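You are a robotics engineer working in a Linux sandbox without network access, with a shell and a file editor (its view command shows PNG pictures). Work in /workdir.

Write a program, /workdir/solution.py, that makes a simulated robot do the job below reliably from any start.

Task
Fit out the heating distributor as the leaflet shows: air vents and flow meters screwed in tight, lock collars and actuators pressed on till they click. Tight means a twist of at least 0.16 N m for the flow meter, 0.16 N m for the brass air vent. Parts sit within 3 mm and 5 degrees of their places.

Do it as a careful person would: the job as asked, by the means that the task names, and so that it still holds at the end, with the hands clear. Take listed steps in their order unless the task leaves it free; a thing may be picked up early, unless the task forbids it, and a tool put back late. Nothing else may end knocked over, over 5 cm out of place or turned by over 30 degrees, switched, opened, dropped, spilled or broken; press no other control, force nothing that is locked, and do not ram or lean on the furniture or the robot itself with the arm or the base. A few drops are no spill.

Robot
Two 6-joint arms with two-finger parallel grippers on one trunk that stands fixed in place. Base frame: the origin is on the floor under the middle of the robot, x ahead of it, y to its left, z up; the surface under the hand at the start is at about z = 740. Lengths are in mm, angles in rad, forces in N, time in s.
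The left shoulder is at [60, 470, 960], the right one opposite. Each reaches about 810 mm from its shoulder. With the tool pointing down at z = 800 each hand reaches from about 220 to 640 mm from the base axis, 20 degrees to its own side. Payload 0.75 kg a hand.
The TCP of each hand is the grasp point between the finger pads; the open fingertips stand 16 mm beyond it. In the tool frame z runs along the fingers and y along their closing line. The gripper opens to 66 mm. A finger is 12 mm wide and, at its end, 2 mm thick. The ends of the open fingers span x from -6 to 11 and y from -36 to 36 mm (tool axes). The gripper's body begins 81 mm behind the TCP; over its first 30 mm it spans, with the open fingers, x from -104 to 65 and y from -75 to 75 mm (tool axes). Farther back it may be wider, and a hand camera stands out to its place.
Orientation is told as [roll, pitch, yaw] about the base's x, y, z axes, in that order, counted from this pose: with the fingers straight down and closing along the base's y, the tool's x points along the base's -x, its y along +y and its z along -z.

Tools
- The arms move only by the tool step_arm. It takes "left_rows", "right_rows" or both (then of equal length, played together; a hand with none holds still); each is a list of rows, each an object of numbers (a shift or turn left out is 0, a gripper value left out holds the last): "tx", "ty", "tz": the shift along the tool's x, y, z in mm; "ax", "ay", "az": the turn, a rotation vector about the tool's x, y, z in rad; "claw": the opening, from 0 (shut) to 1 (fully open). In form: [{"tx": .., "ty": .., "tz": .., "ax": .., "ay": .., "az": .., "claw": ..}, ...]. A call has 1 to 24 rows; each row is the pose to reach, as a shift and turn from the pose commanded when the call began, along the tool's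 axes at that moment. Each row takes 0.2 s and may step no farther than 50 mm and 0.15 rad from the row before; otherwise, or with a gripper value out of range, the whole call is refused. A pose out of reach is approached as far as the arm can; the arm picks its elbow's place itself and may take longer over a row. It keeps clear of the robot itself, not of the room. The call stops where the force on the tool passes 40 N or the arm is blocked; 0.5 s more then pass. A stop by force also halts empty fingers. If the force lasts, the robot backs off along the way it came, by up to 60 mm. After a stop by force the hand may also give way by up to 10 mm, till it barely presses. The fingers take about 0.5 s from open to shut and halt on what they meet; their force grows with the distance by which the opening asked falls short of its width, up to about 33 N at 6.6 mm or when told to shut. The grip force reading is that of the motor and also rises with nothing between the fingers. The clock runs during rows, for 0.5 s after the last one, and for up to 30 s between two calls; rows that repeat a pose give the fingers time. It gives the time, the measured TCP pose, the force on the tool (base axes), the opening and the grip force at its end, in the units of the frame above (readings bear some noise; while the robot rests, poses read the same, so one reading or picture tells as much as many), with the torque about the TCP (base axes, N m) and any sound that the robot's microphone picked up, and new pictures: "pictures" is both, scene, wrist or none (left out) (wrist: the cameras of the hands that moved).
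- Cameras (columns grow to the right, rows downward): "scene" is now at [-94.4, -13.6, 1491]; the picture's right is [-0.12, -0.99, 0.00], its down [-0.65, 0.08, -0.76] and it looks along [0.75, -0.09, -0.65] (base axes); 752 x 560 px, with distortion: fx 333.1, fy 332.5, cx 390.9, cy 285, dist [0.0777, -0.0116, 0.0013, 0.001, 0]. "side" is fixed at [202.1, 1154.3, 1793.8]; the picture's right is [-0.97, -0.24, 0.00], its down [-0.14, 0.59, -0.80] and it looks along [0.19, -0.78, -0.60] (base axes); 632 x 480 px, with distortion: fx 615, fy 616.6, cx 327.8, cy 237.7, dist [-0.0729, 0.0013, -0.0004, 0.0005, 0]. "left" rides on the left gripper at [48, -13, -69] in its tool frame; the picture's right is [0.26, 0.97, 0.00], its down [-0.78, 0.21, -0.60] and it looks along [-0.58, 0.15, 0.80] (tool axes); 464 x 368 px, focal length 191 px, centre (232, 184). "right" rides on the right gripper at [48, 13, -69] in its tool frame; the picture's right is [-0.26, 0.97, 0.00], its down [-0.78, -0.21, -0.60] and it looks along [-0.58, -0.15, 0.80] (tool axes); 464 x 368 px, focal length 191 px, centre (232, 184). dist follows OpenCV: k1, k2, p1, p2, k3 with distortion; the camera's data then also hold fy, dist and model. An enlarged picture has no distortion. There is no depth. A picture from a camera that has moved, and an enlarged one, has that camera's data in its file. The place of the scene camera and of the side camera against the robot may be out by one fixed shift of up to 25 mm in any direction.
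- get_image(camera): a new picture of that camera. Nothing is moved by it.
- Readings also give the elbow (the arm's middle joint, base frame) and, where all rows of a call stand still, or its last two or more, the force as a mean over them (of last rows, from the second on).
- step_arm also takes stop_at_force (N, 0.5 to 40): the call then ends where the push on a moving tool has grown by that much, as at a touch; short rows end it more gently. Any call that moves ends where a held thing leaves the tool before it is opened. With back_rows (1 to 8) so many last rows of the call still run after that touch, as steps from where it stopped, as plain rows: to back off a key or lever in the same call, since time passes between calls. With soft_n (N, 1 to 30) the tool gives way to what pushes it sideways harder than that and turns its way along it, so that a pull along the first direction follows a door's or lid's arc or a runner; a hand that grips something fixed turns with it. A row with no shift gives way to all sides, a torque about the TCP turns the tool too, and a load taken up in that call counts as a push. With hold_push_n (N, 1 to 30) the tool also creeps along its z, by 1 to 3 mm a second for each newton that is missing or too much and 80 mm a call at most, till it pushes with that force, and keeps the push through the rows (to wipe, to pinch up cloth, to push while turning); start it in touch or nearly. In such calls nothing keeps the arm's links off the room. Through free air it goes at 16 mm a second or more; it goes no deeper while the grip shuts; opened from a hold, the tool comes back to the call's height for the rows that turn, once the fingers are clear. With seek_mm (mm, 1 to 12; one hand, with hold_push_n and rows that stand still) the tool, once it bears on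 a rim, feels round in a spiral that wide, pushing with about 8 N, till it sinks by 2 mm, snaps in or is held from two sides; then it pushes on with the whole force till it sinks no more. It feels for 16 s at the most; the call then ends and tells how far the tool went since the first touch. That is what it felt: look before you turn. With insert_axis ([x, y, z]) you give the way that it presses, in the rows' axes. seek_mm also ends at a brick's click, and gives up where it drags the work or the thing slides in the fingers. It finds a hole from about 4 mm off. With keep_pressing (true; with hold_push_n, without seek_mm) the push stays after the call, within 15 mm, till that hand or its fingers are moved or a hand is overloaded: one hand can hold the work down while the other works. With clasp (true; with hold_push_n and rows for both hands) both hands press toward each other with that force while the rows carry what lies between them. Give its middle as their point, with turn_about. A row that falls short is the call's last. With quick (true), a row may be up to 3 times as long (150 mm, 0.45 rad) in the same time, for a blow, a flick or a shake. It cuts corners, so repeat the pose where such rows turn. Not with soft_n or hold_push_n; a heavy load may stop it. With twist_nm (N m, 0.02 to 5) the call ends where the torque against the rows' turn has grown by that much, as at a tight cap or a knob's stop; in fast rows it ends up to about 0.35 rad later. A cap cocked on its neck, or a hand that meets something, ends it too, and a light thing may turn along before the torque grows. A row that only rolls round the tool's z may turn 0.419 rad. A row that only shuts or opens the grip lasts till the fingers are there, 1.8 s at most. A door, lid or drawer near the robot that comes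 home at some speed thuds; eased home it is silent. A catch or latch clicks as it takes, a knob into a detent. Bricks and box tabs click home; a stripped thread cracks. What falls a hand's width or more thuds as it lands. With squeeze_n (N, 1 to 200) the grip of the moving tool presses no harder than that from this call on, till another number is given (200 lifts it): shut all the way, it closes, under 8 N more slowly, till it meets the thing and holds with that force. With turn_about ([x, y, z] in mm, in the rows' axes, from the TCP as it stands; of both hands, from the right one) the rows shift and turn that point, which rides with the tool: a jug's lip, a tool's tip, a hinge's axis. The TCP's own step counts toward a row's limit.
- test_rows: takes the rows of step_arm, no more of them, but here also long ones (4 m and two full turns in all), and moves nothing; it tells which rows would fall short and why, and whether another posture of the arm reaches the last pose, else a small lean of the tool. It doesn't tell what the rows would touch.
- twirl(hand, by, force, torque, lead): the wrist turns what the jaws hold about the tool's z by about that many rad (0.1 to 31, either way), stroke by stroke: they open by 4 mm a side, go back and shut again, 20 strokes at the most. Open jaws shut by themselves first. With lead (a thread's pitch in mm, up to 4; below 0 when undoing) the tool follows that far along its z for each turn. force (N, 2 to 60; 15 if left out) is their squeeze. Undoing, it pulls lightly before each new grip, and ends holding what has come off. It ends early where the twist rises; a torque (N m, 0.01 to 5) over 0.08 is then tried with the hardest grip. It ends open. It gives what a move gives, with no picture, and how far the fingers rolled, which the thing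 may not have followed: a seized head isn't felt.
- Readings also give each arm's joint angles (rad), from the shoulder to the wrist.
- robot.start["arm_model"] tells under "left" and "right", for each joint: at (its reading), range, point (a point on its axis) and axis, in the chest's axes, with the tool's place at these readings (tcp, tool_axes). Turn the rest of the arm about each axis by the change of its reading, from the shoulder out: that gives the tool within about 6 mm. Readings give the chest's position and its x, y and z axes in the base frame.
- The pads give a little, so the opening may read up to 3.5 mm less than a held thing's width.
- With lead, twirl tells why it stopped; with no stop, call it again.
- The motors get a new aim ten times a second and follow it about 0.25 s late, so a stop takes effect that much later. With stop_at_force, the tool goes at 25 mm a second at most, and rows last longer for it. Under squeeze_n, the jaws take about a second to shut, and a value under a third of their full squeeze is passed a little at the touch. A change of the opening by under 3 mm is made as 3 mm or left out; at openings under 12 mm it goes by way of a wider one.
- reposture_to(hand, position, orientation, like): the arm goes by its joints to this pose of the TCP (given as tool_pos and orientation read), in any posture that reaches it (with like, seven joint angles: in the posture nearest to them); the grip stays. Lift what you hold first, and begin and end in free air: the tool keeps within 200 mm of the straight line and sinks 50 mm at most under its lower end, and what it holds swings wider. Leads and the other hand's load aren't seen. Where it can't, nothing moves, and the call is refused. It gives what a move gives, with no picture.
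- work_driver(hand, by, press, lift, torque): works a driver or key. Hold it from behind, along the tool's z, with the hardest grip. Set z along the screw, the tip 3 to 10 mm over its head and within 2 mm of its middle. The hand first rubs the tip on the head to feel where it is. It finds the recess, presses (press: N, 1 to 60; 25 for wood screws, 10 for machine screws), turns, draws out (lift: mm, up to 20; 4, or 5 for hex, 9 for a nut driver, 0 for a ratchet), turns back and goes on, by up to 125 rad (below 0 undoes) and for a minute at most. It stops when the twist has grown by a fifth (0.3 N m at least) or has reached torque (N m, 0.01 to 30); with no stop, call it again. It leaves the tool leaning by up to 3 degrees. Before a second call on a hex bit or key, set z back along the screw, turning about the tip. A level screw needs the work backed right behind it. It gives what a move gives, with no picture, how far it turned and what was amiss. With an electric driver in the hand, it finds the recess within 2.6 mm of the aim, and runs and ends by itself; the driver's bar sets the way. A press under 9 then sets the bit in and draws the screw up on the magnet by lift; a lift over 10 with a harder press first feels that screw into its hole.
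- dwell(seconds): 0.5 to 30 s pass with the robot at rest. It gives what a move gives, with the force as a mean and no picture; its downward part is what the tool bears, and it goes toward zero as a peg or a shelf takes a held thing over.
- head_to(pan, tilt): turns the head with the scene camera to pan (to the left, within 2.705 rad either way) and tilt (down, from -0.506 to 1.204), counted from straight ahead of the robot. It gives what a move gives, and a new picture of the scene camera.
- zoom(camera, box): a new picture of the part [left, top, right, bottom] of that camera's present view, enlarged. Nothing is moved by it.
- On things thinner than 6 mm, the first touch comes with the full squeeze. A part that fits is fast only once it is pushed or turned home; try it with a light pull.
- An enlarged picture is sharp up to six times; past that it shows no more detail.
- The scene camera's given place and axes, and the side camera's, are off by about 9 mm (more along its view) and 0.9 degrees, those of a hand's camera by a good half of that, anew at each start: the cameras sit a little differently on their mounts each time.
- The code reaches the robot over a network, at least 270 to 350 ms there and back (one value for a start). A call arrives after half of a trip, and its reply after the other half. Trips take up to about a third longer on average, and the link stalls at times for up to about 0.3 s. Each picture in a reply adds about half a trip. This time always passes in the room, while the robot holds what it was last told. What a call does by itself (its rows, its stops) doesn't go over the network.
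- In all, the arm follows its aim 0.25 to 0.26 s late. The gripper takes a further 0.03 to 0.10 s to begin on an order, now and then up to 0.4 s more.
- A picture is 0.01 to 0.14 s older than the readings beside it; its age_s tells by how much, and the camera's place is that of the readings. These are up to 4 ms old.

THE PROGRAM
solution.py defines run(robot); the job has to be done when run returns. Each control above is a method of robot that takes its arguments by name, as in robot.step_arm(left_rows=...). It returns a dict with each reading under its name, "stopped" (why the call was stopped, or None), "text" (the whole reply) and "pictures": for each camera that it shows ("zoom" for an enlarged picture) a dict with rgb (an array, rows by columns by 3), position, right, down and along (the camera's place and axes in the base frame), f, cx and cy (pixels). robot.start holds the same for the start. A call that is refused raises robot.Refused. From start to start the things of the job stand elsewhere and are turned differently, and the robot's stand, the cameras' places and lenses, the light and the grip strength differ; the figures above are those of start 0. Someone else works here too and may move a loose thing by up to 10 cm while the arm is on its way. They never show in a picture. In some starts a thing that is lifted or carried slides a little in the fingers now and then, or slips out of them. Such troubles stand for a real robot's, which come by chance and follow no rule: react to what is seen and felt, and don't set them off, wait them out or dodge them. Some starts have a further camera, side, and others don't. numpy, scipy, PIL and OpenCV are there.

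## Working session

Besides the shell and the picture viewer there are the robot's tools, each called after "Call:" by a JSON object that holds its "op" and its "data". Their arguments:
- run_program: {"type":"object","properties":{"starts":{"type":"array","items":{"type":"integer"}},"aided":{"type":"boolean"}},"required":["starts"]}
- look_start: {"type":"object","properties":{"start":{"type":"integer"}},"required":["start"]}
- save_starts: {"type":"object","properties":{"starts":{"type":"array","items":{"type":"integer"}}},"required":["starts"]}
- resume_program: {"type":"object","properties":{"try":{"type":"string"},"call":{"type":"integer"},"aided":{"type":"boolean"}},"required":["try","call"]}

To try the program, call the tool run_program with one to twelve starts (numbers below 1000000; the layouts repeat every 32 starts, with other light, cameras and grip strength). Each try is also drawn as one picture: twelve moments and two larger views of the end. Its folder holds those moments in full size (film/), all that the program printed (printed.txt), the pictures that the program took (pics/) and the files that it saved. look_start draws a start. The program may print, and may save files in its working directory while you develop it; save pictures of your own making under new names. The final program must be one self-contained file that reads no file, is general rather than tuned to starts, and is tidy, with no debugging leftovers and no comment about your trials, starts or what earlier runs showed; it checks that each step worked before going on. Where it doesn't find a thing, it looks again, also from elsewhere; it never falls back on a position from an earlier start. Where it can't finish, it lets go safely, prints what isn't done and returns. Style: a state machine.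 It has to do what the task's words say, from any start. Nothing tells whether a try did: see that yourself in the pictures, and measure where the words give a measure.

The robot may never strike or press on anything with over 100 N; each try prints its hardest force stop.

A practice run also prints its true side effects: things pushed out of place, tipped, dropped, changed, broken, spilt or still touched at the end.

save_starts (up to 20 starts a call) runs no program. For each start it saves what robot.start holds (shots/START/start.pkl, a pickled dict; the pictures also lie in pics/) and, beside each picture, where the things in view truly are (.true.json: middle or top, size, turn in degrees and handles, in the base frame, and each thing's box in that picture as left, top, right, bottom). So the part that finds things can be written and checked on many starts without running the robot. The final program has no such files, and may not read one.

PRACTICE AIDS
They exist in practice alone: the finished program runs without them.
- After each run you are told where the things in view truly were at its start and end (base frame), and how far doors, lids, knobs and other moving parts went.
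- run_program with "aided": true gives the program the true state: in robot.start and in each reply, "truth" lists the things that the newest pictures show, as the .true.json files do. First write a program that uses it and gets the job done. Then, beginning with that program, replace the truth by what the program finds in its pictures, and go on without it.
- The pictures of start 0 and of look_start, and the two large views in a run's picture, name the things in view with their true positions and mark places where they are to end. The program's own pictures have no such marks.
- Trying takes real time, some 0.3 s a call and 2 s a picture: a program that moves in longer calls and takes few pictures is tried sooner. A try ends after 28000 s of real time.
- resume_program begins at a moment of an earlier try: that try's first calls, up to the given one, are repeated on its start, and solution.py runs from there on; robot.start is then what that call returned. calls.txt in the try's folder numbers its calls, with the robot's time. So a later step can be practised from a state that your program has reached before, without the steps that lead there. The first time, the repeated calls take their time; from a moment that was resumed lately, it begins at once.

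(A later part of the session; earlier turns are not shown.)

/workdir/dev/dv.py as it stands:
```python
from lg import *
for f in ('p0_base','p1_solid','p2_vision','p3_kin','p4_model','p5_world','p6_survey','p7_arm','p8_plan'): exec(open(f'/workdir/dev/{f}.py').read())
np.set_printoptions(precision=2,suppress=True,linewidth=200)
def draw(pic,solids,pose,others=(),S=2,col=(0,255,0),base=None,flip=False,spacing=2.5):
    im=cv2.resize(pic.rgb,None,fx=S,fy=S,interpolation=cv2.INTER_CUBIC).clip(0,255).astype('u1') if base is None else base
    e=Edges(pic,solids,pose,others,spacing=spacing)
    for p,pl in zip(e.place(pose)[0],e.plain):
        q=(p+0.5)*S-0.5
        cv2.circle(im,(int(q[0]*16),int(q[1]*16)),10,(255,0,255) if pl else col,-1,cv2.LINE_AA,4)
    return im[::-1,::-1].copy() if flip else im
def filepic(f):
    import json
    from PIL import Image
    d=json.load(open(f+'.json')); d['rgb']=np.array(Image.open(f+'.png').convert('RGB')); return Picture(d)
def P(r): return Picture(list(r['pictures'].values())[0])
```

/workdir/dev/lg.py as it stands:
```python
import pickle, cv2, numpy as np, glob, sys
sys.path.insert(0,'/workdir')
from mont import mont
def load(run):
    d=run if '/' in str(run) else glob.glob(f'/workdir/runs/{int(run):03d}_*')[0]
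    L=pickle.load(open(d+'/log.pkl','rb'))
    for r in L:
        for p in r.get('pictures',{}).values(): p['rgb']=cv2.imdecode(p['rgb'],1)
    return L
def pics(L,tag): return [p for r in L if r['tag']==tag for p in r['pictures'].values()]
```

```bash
            fits = [fit([picture], BLOCK, pose, pose[:3, 3], prior) for picture in pictures]
        if not any(found.score > 0.35 and found.count > 80 for found in fits):
            spots = grid((280, 820), (-580, 580), 8)
            fits = [locate(picture, self.camera, BLOCK, spots, range(0, 180, 8), doubt, 3) for picture in pictures]
        found = max(fits, key=lambda found: found.score * (found.count > 80))
        world.block = level(self.camera @ found.pose) if found.score > 0.3 else None

    def in_block(self, world, pictures):
        """The parts that stand in the block's holes. The block is turned the way that fits better."""
        def evidence(solids, pose, others):
            pose, prior = inv(self.camera) @ pose, spread_of((1.5, 1.5, 1), 0.3, self.camera[:3, :3].T)
            fits = [fit([picture], solids, pose, pose[:3, 3], prior, others, reach=4) for picture in pictures]
            return max(fits, key=lambda found: found.count).score

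        readings = []
        for block in (world.block, world.block @ frame(axes=about(UP, np.pi))):
            parts = [Part(kind, frame(apply(block, foot)), sunk=True) for kind, foot in BLOCK_HOLES]
            wood = [(BLOCK, inv(self.camera) @ block)]
            scores = np.array([(evidence(part.solids, part.pose, wood), evidence(part.kind.hole, part.pose, wood)) for part in parts])
            finds = [(filled, part) for part, (filled, empty) in zip(parts, scores) if filled > max(0.15, 0.6 * empty)]
            readings.append((scores.max(1).sum(), block, finds))
        _, world.block, finds = max(readings, key=lambda reading: reading[0])
        return finds

    def find_parts(self, world):
        """Finds the loose parts anew. One that this camera cannot see is taken to be where it was."""
        pictures = [self.cleared(world, (550, side * 275, 770), 340) for side in (1, -1)]
        world.loose = [part for part in world.loose if not any(
            picture.shows(picture.project(apply(inv(self.camera), part.foot + UP * part.kind.height / 2))) for picture in pictures)]
        self.find_block(world, pictures)
        if world.block is not None:
            admit(world, self.in_block(world, pictures))
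        for kind in (COLLAR, ACTUATOR):
            if world.missing(kind):
                admit(world, [find for picture in pictures for find in spot_parts(picture, self.camera, kind, 3)])

E
python3 - <<'E'
s=open('p2_vision.py').read()
s=s.replace('''def cast(bodies''','''def enlarged(robot, camera, view, point, half_width):
    """A new, enlarged picture of the part of a camera's view that reaches so far (mm) round a point in its frame."""
    half = view.size * np.clip(half_width * view.focal[0] / point[2] / view.size[0], 1 / 12, 1 / 2)
    middle = np.clip(view.project(point), half, view.size - half)
    return Picture(robot.zoom(camera=camera, box=np.r_[middle - half, middle + half].tolist())["pictures"]["zoom"])


def cast(bodies''')
open('p2_vision.py','w').write(s)
s=open('p4_model.py').read()
s=s.replace('''0 if it is screwed in
''','''0 if it is screwed in

    def __post_init__(self):
        self.bulk = [solid.points for solid in self.solids] + [rod(self.cap, 0, self.height)]
        self.hole = [Solid(rod(self.solids[0].points[:, 0].max() + 1, 11, 11.05), "hole")]
''')
s=s.replace('''    width: float          # where it is gripped
''','''    cap: float            # its radius at the very top
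    width: float          # where it is gripped
''')
s=s.replace("height=72, width","height=72, cap=12, width").replace("height=74, width","height=74, cap=7, width").replace("height=26, width","height=26, cap=16, width").replace("height=55, width","height=55, cap=11, width")
open('p4_model.py','w').write(s)
E
cat > p7_arm.py <<'E'

# ---------------------------------------------------------------------------
# An arm: where its hand truly is, and moves that allow for its friction
# ---------------------------------------------------------------------------

OPEN = 66.0
SLACK = np.array([0.003, 0.021, 0.004, 0.003, 0.003, 0.004])   # half the dead band of each joint
STIFFNESS = np.array([900, 200, 900, 110, 110, 110]) * 1000.0   # N mm / rad
ROW_KEYS = ("tx", "ty", "tz", "ax", "ay", "az")


class Arm:
    """A Kalman filter keeps the arm's errors: a nudge of its shoulder, its joints' offsets, a nudge of its camera."""

    def __init__(self, robot, hand):
        self.robot, self.hand = robot, hand
        self.read(robot.dwell(seconds=0.5))
        self.view = self.picture()
        self.nominal_mount = inv(self.reading) @ self.view.given
        self.errors = np.zeros(18)
        self.doubt = np.diag(np.r_[18, 18, 3, 0.005, 0.005, 0.02, 0.015, 0.015, 0.015, 0.05, 0.05, 0.03,
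                                   4, 4, 6, 0.007, 0.007, 0.007] ** 2)
        self.seen_at, self.command = self.joints, self.reading
        self.sag, self.way = np.zeros(6), np.zeros(6)
        self.held, self.hold = None, None   # the part in the fingers, and the tool's pose in that part's frame
        self.clicks = 0

    def read(self, reply):
        axes = Rotation.from_euler("xyz", reply[f"{self.hand}_orientation"]).as_matrix() @ DOWN
        self.reading = frame(reply[f"{self.hand}_tool_pos"], axes)
        self.joints = inverse(self.hand, self.reading)
        self.width = reply[f"{self.hand}_grip_width"]
        return reply

    # --- where things are ---

    def tool(self, joints=None, errors=None):
        """Where the tool truly is at these joint readings."""
        joints, errors = self.joints if joints is None else joints, self.errors if errors is None else errors
        return nudge(np.eye(4), errors[:6], SHOULDER[self.hand]) @ forward(self.hand, joints + errors[6:12])[0]

    def mount(self, errors=None):
        return nudge(self.nominal_mount, (self.errors if errors is None else errors)[12:])

    def camera(self, errors=None):
        return self.tool(errors=errors) @ self.mount(errors)

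    def joints_for(self, pose):
        """The joint readings at which the tool truly has this pose, or comes nearest to it."""
        return inverse(self.hand, inv(nudge(np.eye(4), self.errors[:6], SHOULDER[self.hand])) @ pose, 0.22) - self.errors[6:12]

    def part_pose(self):
        return self.tool() @ inv(self.hold)

    def balls(self, joints, opening, laden=False):
        """Centres and radii of balls that fill out the arm, for each of many joint readings."""
        finger = FINGER_SKIN + SIDEWAYS * opening / 2
        points = np.r_[finger, finger * (1, -1, 1), PALM_SKIN, CAMERA_SKIN * (1, -SIDE[self.hand], 1)]
        if laden and self.held:
            points = np.r_[points, apply(inv(self.hold), self.held.kind.skin)]
        base = nudge(np.eye(4), self.errors[:6], SHOULDER[self.hand])
        tool, hinges, _ = forward(self.hand, joints + self.errors[6:12])
        chain = hinges[0], hinges[2], hinges[4], tool[:, :3, 3] - 125 * tool[:, :3, 2]
        links = np.concatenate([np.linspace(a, b, count, axis=1) for a, b, count in zip(chain, chain[1:], (16, 16, 5))], 1)
        return (apply(base, np.concatenate([apply(tool, points), links], 1)),
                np.r_[np.zeros(len(points)), np.full(links.shape[1], LINK_RADIUS)])

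    # --- seeing ---

    def picture(self):
        return Picture(self.robot.get_image(camera=self.hand)["pictures"][self.hand])

    def close_up(self, point, half_width):
        return enlarged(self.robot, self.hand, self.view, apply(inv(self.camera()), point), half_width)

    def fingers(self):
        """The fingers as a body in the camera's frame."""
        return finger_solids(self.width), inv(self.mount())

    def in_the_way(self):
        """The fingers and what they hold, as bodies in the camera's frame."""
        return [self.fingers()] + ([(self.held.solids, inv(self.hold @ self.mount()))] if self.held else [])

    def learn(self, picture, solids, predict, centre, others, least):
        """Fits a model whose pose in the camera's frame is predict(errors), and updates the errors by it."""
        def linearised(errors):
            pose = predict(errors)

            def miss(other):
                return np.r_[apply(other, centre) - apply(pose, centre), gap(pose, other)[3:]]

            return pose, miss, np.array([miss(predict(errors + step)) * 1e4 for step in np.eye(18) * 1e-4]).T

        self.doubt[6:12, 6:12] += np.eye(6) * 0.002 ** 2 * min(1.0, norm(self.joints - self.seen_at))
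        self.seen_at = self.joints
        floor = spread_of(0.3, 0.1)
        pose, _, slope = linearised(self.errors)
        prior = slope @ self.doubt @ slope.T + floor
        pivot = apply(pose, centre)
        if np.sqrt(np.trace(prior[:3, :3])) > 3:
            found = search([picture], solids, pose, pivot, 1.5 * prior, others, tries=3000)
        else:
            found = fit([picture], solids, pose, pivot, 9 * prior, others)
        if found.score < least or found.count < 40:
            return False
        noise, errors = floor + np.linalg.inv(found.information + 0.01 * np.linalg.inv(prior)), self.errors
        for _ in range(3):
            _, miss, slope = linearised(errors)
            gain = self.doubt @ slope.T @ np.linalg.inv(slope @ self.doubt @ slope.T + noise)
            errors = self.errors + gain @ (miss(found.pose) + slope @ (errors - self.errors))
        self.errors, self.doubt = errors, self.doubt - gain @ slope @ self.doubt
        return True

    def take_bearings(self, world, picture=None):
        """Corrects the arm's errors by a look at the distributor and at its own fingers."""
        picture, to_distributor = picture or self.picture(), inv(world.distributor)
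        fitted = [seat.part for seat in world.seats if seat.done]
        solids = DISTRIBUTOR + [solid.moved(to_distributor @ part.pose) for part in fitted for solid in part.solids]
        others = [(part.solids, inv(self.camera()) @ part.pose) for part in world.loose + world.mounted() if part not in fitted]
        seen = self.learn(picture, solids, lambda errors: inv(self.camera(errors)) @ world.distributor, UP * 60,
                          self.in_the_way() + others, 0.2)
        if not self.held:
            self.learn(picture, self.fingers()[0], lambda errors: inv(self.mount(errors)), np.zeros(3), [], 0.4)
        return seen

    def find(self, world, part, shift, picture=None):
        """The pose at which this hand's camera sees a part, within about `shift` (x, y, z) of its known one."""
        picture, camera = picture or self.picture(), self.camera()
        pose = inv(camera) @ part.pose
        others = self.in_the_way() + world.bodies(camera, [other for other in world.loose + world.mounted() if other is not part])
        found = search([picture], part.solids, pose, apply(pose, UP * part.kind.grip), spread_of(shift, 0.3, camera[:3, :3].T),
                       others, tries=600)
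        return camera @ found.pose if found.score > 0.2 and found.count > 15 else None

    def check_hold(self, doubt):
        """Looks how the part sits in the fingers; it may have slid and turned between them by about `doubt`."""
        kind, mount = self.held.kind, inv(self.mount())
        if abs(self.width + 1.5 - kind.width) > 4:
            raise Setback(f"the {kind.name} is not between the fingers")
        picture = self.close_up(apply(self.part_pose(), UP * kind.height * 0.45), 25 + 0.6 * kind.height)
        for scale in (doubt, 3 * doubt):
            prior = spread_of((scale, 0.4, scale), (0.6, scale, 0.01), mount[:3, :3])
            found = search([picture], self.held.solids, mount @ inv(self.hold), apply(mount, TIP), prior, [self.fingers()])
            if found.score > 0.25:
                self.hold = inv(found.pose) @ mount
                return
        raise Setback(f"the {kind.name} is not to be made out between the fingers")

    # --- moving ---

    def send(self, aims, opening=None, **options):
        """Commands these poses as they are, with rows in between where a step is too long. Tells why it stopped."""
        poses = [self.command]
        for goal in aims:
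            origin, step = poses[-1], gap(poses[-1], goal)
            count = int(max(norm(step[:3]) / 48, norm(step[3:]) / 0.145)) + 1
            poses += [nudge(origin, step * (k + 1) / count) for k in range(count)]
        for first in range(1, len(poses), 24):
            steps = [inv(self.command) @ pose for pose in poses[first:first + 24]]
            rows = [dict(zip(ROW_KEYS, np.r_[step[:3, 3], rotvec(step[:3, :3])].tolist())) for step in steps]
            if opening is not None:
                rows[0]["claw"] = min(1.0, opening / OPEN)
            reply = self.read(self.robot.step_arm(**{f"{self.hand}_rows": rows}, **options))
            self.clicks += any(word in str(reply.get("heard")) for word in ("snap", "click"))
            self.command = self.reading if reply["stopped"] else poses[first:first + 24][-1]
            if reply["stopped"]:
                return reply["stopped"]
        return None

    def follow(self, path, opening=None, **options):
        """Goes through a list of joint readings, leading each joint by its dead band. Tells why it stopped."""
        aims, previous = [], self.joints
        for goal in path:
            self.way = np.where(abs(goal - previous) > 0.0008, np.sign(goal - previous), self.way)
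            aims.append(forward(self.hand, goal - self.sag + self.way * SLACK)[0])
            previous = goal
        return self.send(aims, opening, **options)

    def go(self, path, opening=None, free=True):
        """Follows a path to its end. Where the arm is free, its lag shows how much it sags."""
        stopped = self.follow(path, opening)
        if stopped:
            raise Setback(f"the {self.hand} arm was stopped: {stopped}")
        if free:
            sag = self.joints - inverse(self.hand, self.command) + self.way * SLACK
            self.sag += (sag - self.sag) * (0.6, 1.0, 0.6, 0.6, 0.6, 0.6)

    def line(self, origin, goal, stride=25.0):
        """The joint readings along a straight line of the tool."""
        step = gap(origin, goal)
        count = int(max(norm(step[:3]) / stride, norm(step[3:]) / 0.12)) + 1
        return self.joints_for(np.array([nudge(origin, step * (k + 1) / count) for k in range(count)]))

    def slide(self, goal, stride=25.0, **options):
        self.go(self.line(self.tool(), goal, stride), **options)

    def rise(self, height, stride=25.0):
        self.slide(raised(self.tool(), height), stride)

    def claw(self, opening):
        self.send([self.command] * 2, opening)

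    def route(self, goal, height):
        """Straight up to a height, across by a line in the joints, and straight down to the goal."""
        origin = self.tool()
        start, end = (raised(pose, max(0, height - pose[2, 3])) for pose in (origin, goal))
        up, across = self.line(origin, start, 30), self.joints_for(end)
        count = int(abs((across - up[-1]) * (3, 3, 2, 1, 1, 1)).max() / 0.14) + 1
        return up, np.linspace(up[-1], across, count + 1)[1:], self.line(end, goal, 30)

    def travel(self, world, goal, opening=None):
        """Goes to a pose by the lowest way that keeps well clear of everything."""
        obstacles, widest = world.obstacles(), max(self.width, opening or 0)
        ends = obstacles.clearance(*self.balls(np.array([self.joints, self.joints_for(goal)]), widest, laden=True), 28).min()
        options = []
        for height in np.arange(min(self.tool()[2, 3], goal[2, 3]), 1200, 25):
            up, across, down = self.route(goal, height)
            crossing, climbing = (obstacles.clearance(*self.balls(path, widest, laden=True), 28).min()
                                  for path in (np.r_[up[-1:], across], np.r_[up, down]))
            options.append((crossing + 5 * min(0, climbing - min(ends, 8)), np.r_[up, across, down]))
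            if options[-1][0] > 27:
                break
        self.go(max(options, key=lambda option: option[0])[1], opening)

    def resting_pose(self):
        return frame((300, SIDE[self.hand] * 560, 1070), aim(0, 0))

    def wake(self):
        """Goes up and aside, out of the scene camera's view, and sets the commanded pose to a known one."""
        goal = self.resting_pose()
        self.go(np.concatenate(self.route(goal, 1100)), OPEN)
        orientation = Rotation.from_matrix(goal[:3, :3] @ DOWN).as_euler("xyz")
        self.read(self.robot.reposture_to(hand=self.hand, position=goal[:3, 3].tolist(), orientation=orientation.tolist()))
        self.command, self.sag = goal, np.zeros(6)

    def park(self, world):
        if norm(gap(self.tool(), self.resting_pose())[:3]) > 60:
            self.travel(world, self.resting_pose())

E
cat > p8_plan.py <<'E'

# ---------------------------------------------------------------------------
# Planning: which arm, with its fingers leaning how far, and from which side
# ---------------------------------------------------------------------------

TILTS = np.arange(0.2, 1.25, 0.1)
HEADINGS = np.radians(np.arange(-180, 180, 5))
LEAST_ROOM, AMPLE_ROOM = 2.5, 9.0
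PICK_SPARE, REGRIP_SPARE = 20.0, 12.0   # how much wider than the part the fingers open
SLIDE = 26.0                            # how far a collar may slide down its glass by itself
HOVER = 20.0


@dataclass
class Stance:
    """How a hand stands to a part."""
    arm: Arm
    hold: np.ndarray   # the tool's pose in the part's frame
    heading: float     # the turn of that frame about the part's axis
    sweep: float       # how far the hand can turn about the axis either way
    merit: float

    def tool(self, site, turn=0.0):
        return site @ frame(axes=about(UP, self.heading + turn)) @ self.hold


def holds_at(height):
    """Tool poses, one for each tilt, with the fingertips on a part's axis."""
    return frame(UP * height, aim(0, TILTS)) @ frame(-TIP)


def ease(joints):
    """From 0 down: how far the arm keeps from being stretched, from a straight wrist and from its limits."""
    _, _, elbow, roll, wrist, twist = np.moveaxis(joints, -1, 0)
    possible = (elbow > 0.3) & (wrist > 0.25) & (wrist < 2.0) & (abs(roll) < 2.0) & (abs(twist) < 2.4)
    return np.where(possible, 8 * np.minimum(elbow - 0.5, 0) + 6 * np.minimum(wrist - 0.5, 0) - 0.3 * abs(twist), -np.inf)


def stances(arm, obstacles, site, holds, rise, opening, sweeping=False):
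    """For each hold, the best stance to a part at a site, from where the hand can also rise so far."""
    poses = site @ frame(axes=about(UP, HEADINGS)) @ holds[:, None]
    joints = arm.joints_for(poses)
    merit = np.minimum(ease(joints), ease(arm.joints_for(raised(poses, rise))))
    possible = np.isfinite(merit)
    if possible.any():
        room = obstacles.clearance(*arm.balls(joints[possible], opening), AMPLE_ROOM)
        merit[possible] += np.where(room > LEAST_ROOM, room, -np.inf)
    merit -= 2 * abs(np.arccos(np.clip(-poses[..., 2, 2], -1, 1)) - 0.5)
    spans = (2, 3, 4, 5, 7, 10) if sweeping else (0,)
    merit = np.stack([minimum_filter1d(merit, 2 * span + 1, axis=1, mode="wrap") + (2 * np.log2(span / 10) if span else 0)
                      for span in spans], 1)
    best = [np.unravel_index(table.argmax(), table.shape) for table in merit]
    return [Stance(arm, hold, HEADINGS[heading], np.radians(5 * spans[span]), table.max())
            for hold, table, (span, heading) in zip(holds, merit, best)]


def best_of(options):
    best = max(options, key=lambda option: option.merit, default=None)
    return best if best and np.isfinite(best.merit) else None


def pick_stances(world, arm, part):
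    obstacles = world.obstacles(part.foot, without=part)
    return stances(arm, obstacles, part.pose, holds_at(part.kind.grip), 25, part.kind.width + PICK_SPARE)


def put_stances(world, arm, place, holds, without=None):
    kind, final = place.kind, place.home is not None
    lift = SLIDE if final and kind is COLLAR else 0
    return stances(arm, world.obstacles(place.rest, without), frame(place.rest + UP * lift), holds, place.mouth + 8 - lift,
                   kind.width + REGRIP_SPARE, sweeping=final and not kind.straddle)


def fastening_stance(world, arms, seat):
    kind, obstacles = seat.kind, world.obstacles(seat.home)
    if kind.straddle:
        task = frame(seat.home), holds_at(kind.height + 2.7), 15, kind.straddle
    else:
        task = frame(seat.home), holds_at(kind.grip + 1.5), 15, kind.width + REGRIP_SPARE, True
    return best_of(stance for arm in arms for stance in stances(arm, obstacles, *task))


@dataclass
class Move:
    part: Part
    stance: Stance   # at the pick
    place: Place
    merit: float


def moves(world, arms, parts, place):
    """The ways of taking one of the parts to a place in one go."""
    for arm in arms:
        puts = put_stances(world, arm, place, holds_at(place.kind.grip), without=parts[0])
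        for part in parts if best_of(puts) else ():
            for pick, put in zip(pick_stances(world, arm, part), puts):
                yield Move(part, pick, place, min(pick.merit, put.merit) + 0.2 * (pick.merit + put.merit))


def waiting_places(world, kind):
    """Where a part can wait for the other hand: in or on an empty seat of the distributor, or on the table."""
    if kind is VENT:
        return [Place(kind, seat.home + UP * 0.5, 10) for seat in world.seats if seat.kind is METER and not seat.part]
    if kind is METER:
        return []
    spots = grid((300, 450), (-100, 101), 50).reshape(-1, 3)
    room = world.obstacles().clearance(spots[:, None] + UP * 100, np.zeros(1), 100)
    room = np.minimum(room, world.obstacles().clearance(spots[:, None] + UP * 20, np.zeros(1), 100) + 80)
    return [Place(kind, spots[k], 0) for k in np.argsort(-room)[:4]]


def next_move(world, arms, seat):
    """The move that brings a part to the seat or, where no one hand can, to where the other hand can take it on."""
    parts = [part for part in world.loose if part.kind is seat.kind]
    direct = best_of(moves(world, arms, parts, seat)) if parts else None
    if direct or not parts:
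        return direct
    relays = []
    for place in waiting_places(world, seat.kind):
        onward = best_of(moves(world, arms, [Part(seat.kind, frame(place.rest))], seat))
        first = onward and best_of(moves(world, arms, parts, place))
        if first:
            relays.append(Move(first.part, first.stance, place, min(first.merit, onward.merit) + 0.2 * (first.merit + onward.merit)))
    return best_of(relays)

E
python3 - <<'E'
s=open('p4_model.py').read()
s=s.replace('''        self.hole =''','''        self.skin = skin(np.concatenate(self.bulk), 8)
        self.hole =''')
open('p4_model.py','w').write(s)
s=open('dv.py').read()
s=s.replace("'p4_model')","'p4_model','p5_world','p6_survey','p7_arm','p8_plan')")
open('dv.py','w').write(s)
E
mv p5_arm.py old/p5_arm.py
cat > t1.py <<'E'
from dv import *
import time
class FakeArm(Arm):
    def __init__(s,hand): s.hand=hand; s.errors=np.zeros(18); s.held=None
KEY={'vent':VENT,'meter':METER,'collar':COLLAR,'actuator':ACTUATOR}
def world_of(n):
    L=load(f'/workdir/runs/{13+n//10:03d}_start{n}'); tr=[r['truth'] for r in L if r['tag']=='wide'][0]
    w=World(frame((550,-10,740)) if n not in (2,11) else frame((550,10,740),about(UP,np.pi)))
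    R=pickle.load(open(f'/tmp/s5_{n}.pkl','rb')); w.leaflet=level(R['leaflet']) if n!=11 else frame((275.6,-90.7,740),about(UP,np.radians(179)))
    for t in tr:
        for k,kind in KEY.items():
            if k in t['name']: w.loose.append(Part(kind,frame((*t['centre'][:2],t['foot_top_z'][0])),kind in(VENT,METER)))
    v=np.mean([p.foot for p in w.loose if p.kind is VENT],0); m=np.mean([p.foot for p in w.loose if p.kind is METER],0)
    w.block=level(frame((v+m)/2,about(UP,bearing(v-m))))
    return w
def ds(s): return '%s t%.1f h%.0f±%.0f m%.1f'%(s.arm.hand[0],np.arccos(-s.hold[2,2]),np.degrees(s.heading),np.degrees(s.sweep),s.merit) if s else 'NONE'
if __name__=='__main__':
  arms=[FakeArm(h) for h in SIDE]
  for n in map(int,sys.argv[1:]):
    w=world_of(n); print('start',n)
    for seat in w.seats:
        t0=time.time(); out=[]
        for hop in range(3):
            m=next_move(w,arms,seat)
            if not m: out.append('NO MOVE'); break
            w.loose.remove(m.part)
            put=best_of(put_stances(w,m.stance.arm,m.place,m.stance.hold[None]))
            out.append(f'{m.part.foot[:2].round()} {ds(m.stance)} -> {m.place.rest[:2].round()} {ds(put)}')
            m.part.pose=frame(m.place.rest)
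            if m.place is seat: seat.part=m.part; out.append('F '+ds(fastening_stance(w,arms,seat))); m.part.pose=frame(seat.home); break
            w.loose.append(m.part)
        print(' ',seat.kind.name[:5],' | '.join(out),'%.0fs'%(time.time()-t0))
E
python3 t1.py 0 > a.txt & python3 t1.py 2 11 > b.txt; wait; cat a.txt b.txt
```

```text
start 0
  air v [624. 274.] l t0.5 h-30±0 m8.9 -> [500.  45.] l t0.5 h-45±0 m9.0 | [500.  45.] r t0.6 h50±0 m8.8 -> [ 600. -132.] r t0.6 h30±50 m8.4 | F r t0.6 h30±50 m8.4 4s
  air v [632. 204.] l t0.9 h-85±0 m7.7 -> [ 500. -132.] l t0.9 h-55±20 m4.0 | F r t0.5 h40±50 m8.6 1s
  flow  [560. 231.] l t0.7 h10±0 m6.6 -> [500. -65.] l t0.7 h-50±35 m6.7 | F l t0.7 h-50±35 m6.7 2s
  flow  [567. 171.] l t0.5 h-50±0 m8.2 -> [500. -10.] l t0.5 h-45±35 m7.7 | F l t0.7 h-50±50 m7.9 2s
  flow  [553. 291.] l t0.5 h15±0 m8.0 -> [500.  45.] l t0.5 h-60±50 m8.6 | F l t0.6 h-55±50 m8.4 1s
  lock  [ 489. -335.] r t0.5 h-30±0 m8.5 -> [500. -65.] r t0.5 h50±0 m8.9 | F r t0.5 h30±0 m8.9 3s
  lock  [ 386. -388.] r t0.5 h-40±0 m8.3 -> [500. -10.] r t0.5 h60±0 m8.9 | F r t0.5 h25±0 m8.8 2s
  lock  [ 491. -183.] r t0.6 h55±0 m6.9 -> [500.  45.] r t0.6 h70±0 m8.6 | F l t0.5 h-45±0 m9.0 2s
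  actua [ 583. -370.] r t0.9 h110±0 m7.6 -> [600.  45.] r t0.9 h65±0 m2.5 | F l t0.6 h-40±0 m8.8 3s
  actua [ 551. -188.] r t0.7 h70±0 m8.1 -> [600. -10.] r t0.7 h50±0 m8.5 | F r t0.7 h40±0 m8.6 2s
  actua [ 545. -253.] r t0.7 h60±0 m8.1 -> [600. -65.] r t0.7 h80±0 m6.8 | F r t0.5 h35±0 m8.8 1s
start 2
  air v [ 502. -232.] r t1.0 h-45±0 m7.3 -> [500. 132.] r t1.0 h70±10 m1.9 | F l t0.5 h-40±50 m8.6 1s
  air v [ 493. -302.] r t1.0 h-70±0 m7.3 -> [600.  65.] r t1.0 h55±0 m7.2 | [600.  65.] l t0.5 h-35±0 m9.0 -> [600. 132.] l t0.5 h-30±50 m8.3 | F l t0.5 h-30±50 m8.3 3s
  flow  [ 565. -276.] r t1.0 h90±0 m4.4 -> [600.  65.] r t1.0 h45±15 m-0.6 | F l t0.7 h-10±10 m-1.3 1s
  flow  [ 573. -217.] r t0.8 h-20±0 m5.9 -> [600.  10.] r t0.8 h40±20 m5.5 | F r t0.8 h40±20 m5.5 1s
  flow  [ 557. -336.] r t0.7 h-20±0 m6.6 -> [600. -45.] r t0.7 h40±35 m7.1 | F r t0.7 h40±35 m7.1 1s
  lock  [646. 374.] l t0.6 h20±0 m8.4 -> [600.  65.] l t0.6 h-15±0 m8.6 | F l t0.5 h-30±0 m8.9 1s
  lock  [723. 195.] l t0.9 h-50±0 m7.8 -> [600.  10.] l t0.9 h-10±0 m6.9 | F l t0.7 h-25±0 m8.5 1s
  lock  NO MOVE 5s
  actua [549. 255.] l t0.5 h-55±0 m8.7 -> [500. -45.] l t0.5 h-50±0 m9.0 | F r t0.5 h45±0 m9.0 3s
  actua [477. 314.] l t0.5 h-65±0 m8.5 -> [500.  10.] l t0.5 h-45±0 m9.0 | F l t0.5 h-45±0 m9.0 2s
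  actua [558. 164.] l t1.2 h-85±0 m2.6 -> [500.  65.] l t1.2 h-90±0 m3.2 | F l t0.5 h-45±0 m9.0 2s
start 11
  air v [ 525. -221.] r t0.8 h-25±0 m7.8 -> [600.  10.] r t0.8 h40±0 m8.4 | [600.  10.] l t0.7 h-40±0 m8.6 -> [500. 132.] l t0.7 h20±35 m6.9 | F l t0.5 h-40±50 m8.6 5s
  air v [ 531. -291.] r t0.8 h-35±0 m7.8 -> [600.  10.] r t0.8 h40±0 m8.4 | [600.  10.] l t0.7 h-40±0 m8.6 -> [600. 132.] l t0.7 h-65±25 m6.1 | F l t0.5 h-30±50 m8.3 3s
  flow  NO MOVE 0s
  flow  [ 600. -310.] r t0.9 h105±0 m5.1 -> [600.  10.] r t0.9 h50±20 m3.8 | F l t0.7 h-40±20 m5.6 2s
  flow  [ 591. -191.] r t0.7 h-5±0 m6.7 -> [600. -45.] r t0.7 h40±25 m6.3 | F r t0.7 h40±25 m6.3 1s
  lock  [726. 388.] l t0.6 h-5±0 m8.8 -> [600.  65.] l t0.6 h-15±0 m8.6 | F l t0.5 h-30±0 m8.9 1s
  lock  [693. 252.] l t0.7 h5±0 m8.3 -> [600.  10.] l t0.7 h-40±0 m8.6 | F l t0.7 h-40±0 m8.6 1s
  lock  [678. 325.] l t1.0 h-75±0 m1.1 -> [600. -45.] l t1.0 h-20±0 m3.7 | F r t0.6 h40±0 m8.8 0s
  actua [552. 255.] l t0.5 h-55±0 m8.7 -> [500. -45.] l t0.5 h-50±0 m9.0 | F r t0.5 h45±0 m9.0 1s
  actua [406. 214.] l t0.5 h-80±0 m8.5 -> [500.  10.] l t0.5 h-45±0 m9.0 | F l t0.5 h-45±0 m9.0 1s
  actua [452. 330.] l t0.5 h25±0 m8.5 -> [500.  65.] l t0.5 h-75±0 m8.7 | F l t0.5 h-45±0 m9.0 1s
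```

```bash
cd /workdir/dev; export OMP_NUM_THREADS=1 OPENBLAS_NUM_THREADS=1
python3 - <<'E'
from dv import *
S=set()
for run in (6,7,8,9,10,11,12):
    try: L=load(run)
    except Exception as e: continue
    for r in L:
        if r.get('stopped'): S.add(r['stopped'])
print(S)
print([k for k in [r for r in L if r['name']=='get_image'][0]])
E
```

```text
{'stopped in row 8 (left hand): the torque grew by the amount asked; the commanded pose is now the measured one', 'stopped in row 11 (right hand): the torque grew by the amount asked; the commanded pose is now the measured one', 'stopped in row 4 (left hand): the force on the tool passed its limit at 40 N (the readings are from after the stop); the commanded pose is now the measured one', 'stopped in row 1 (right hand): the force on the tool passed its limit at 40 N (the readings are from after the stop); the commanded pose is now the measured one'}
['stopped', 'taken', 'truth', 'pictures', 'name', 'args', 'tag', 'text']
```

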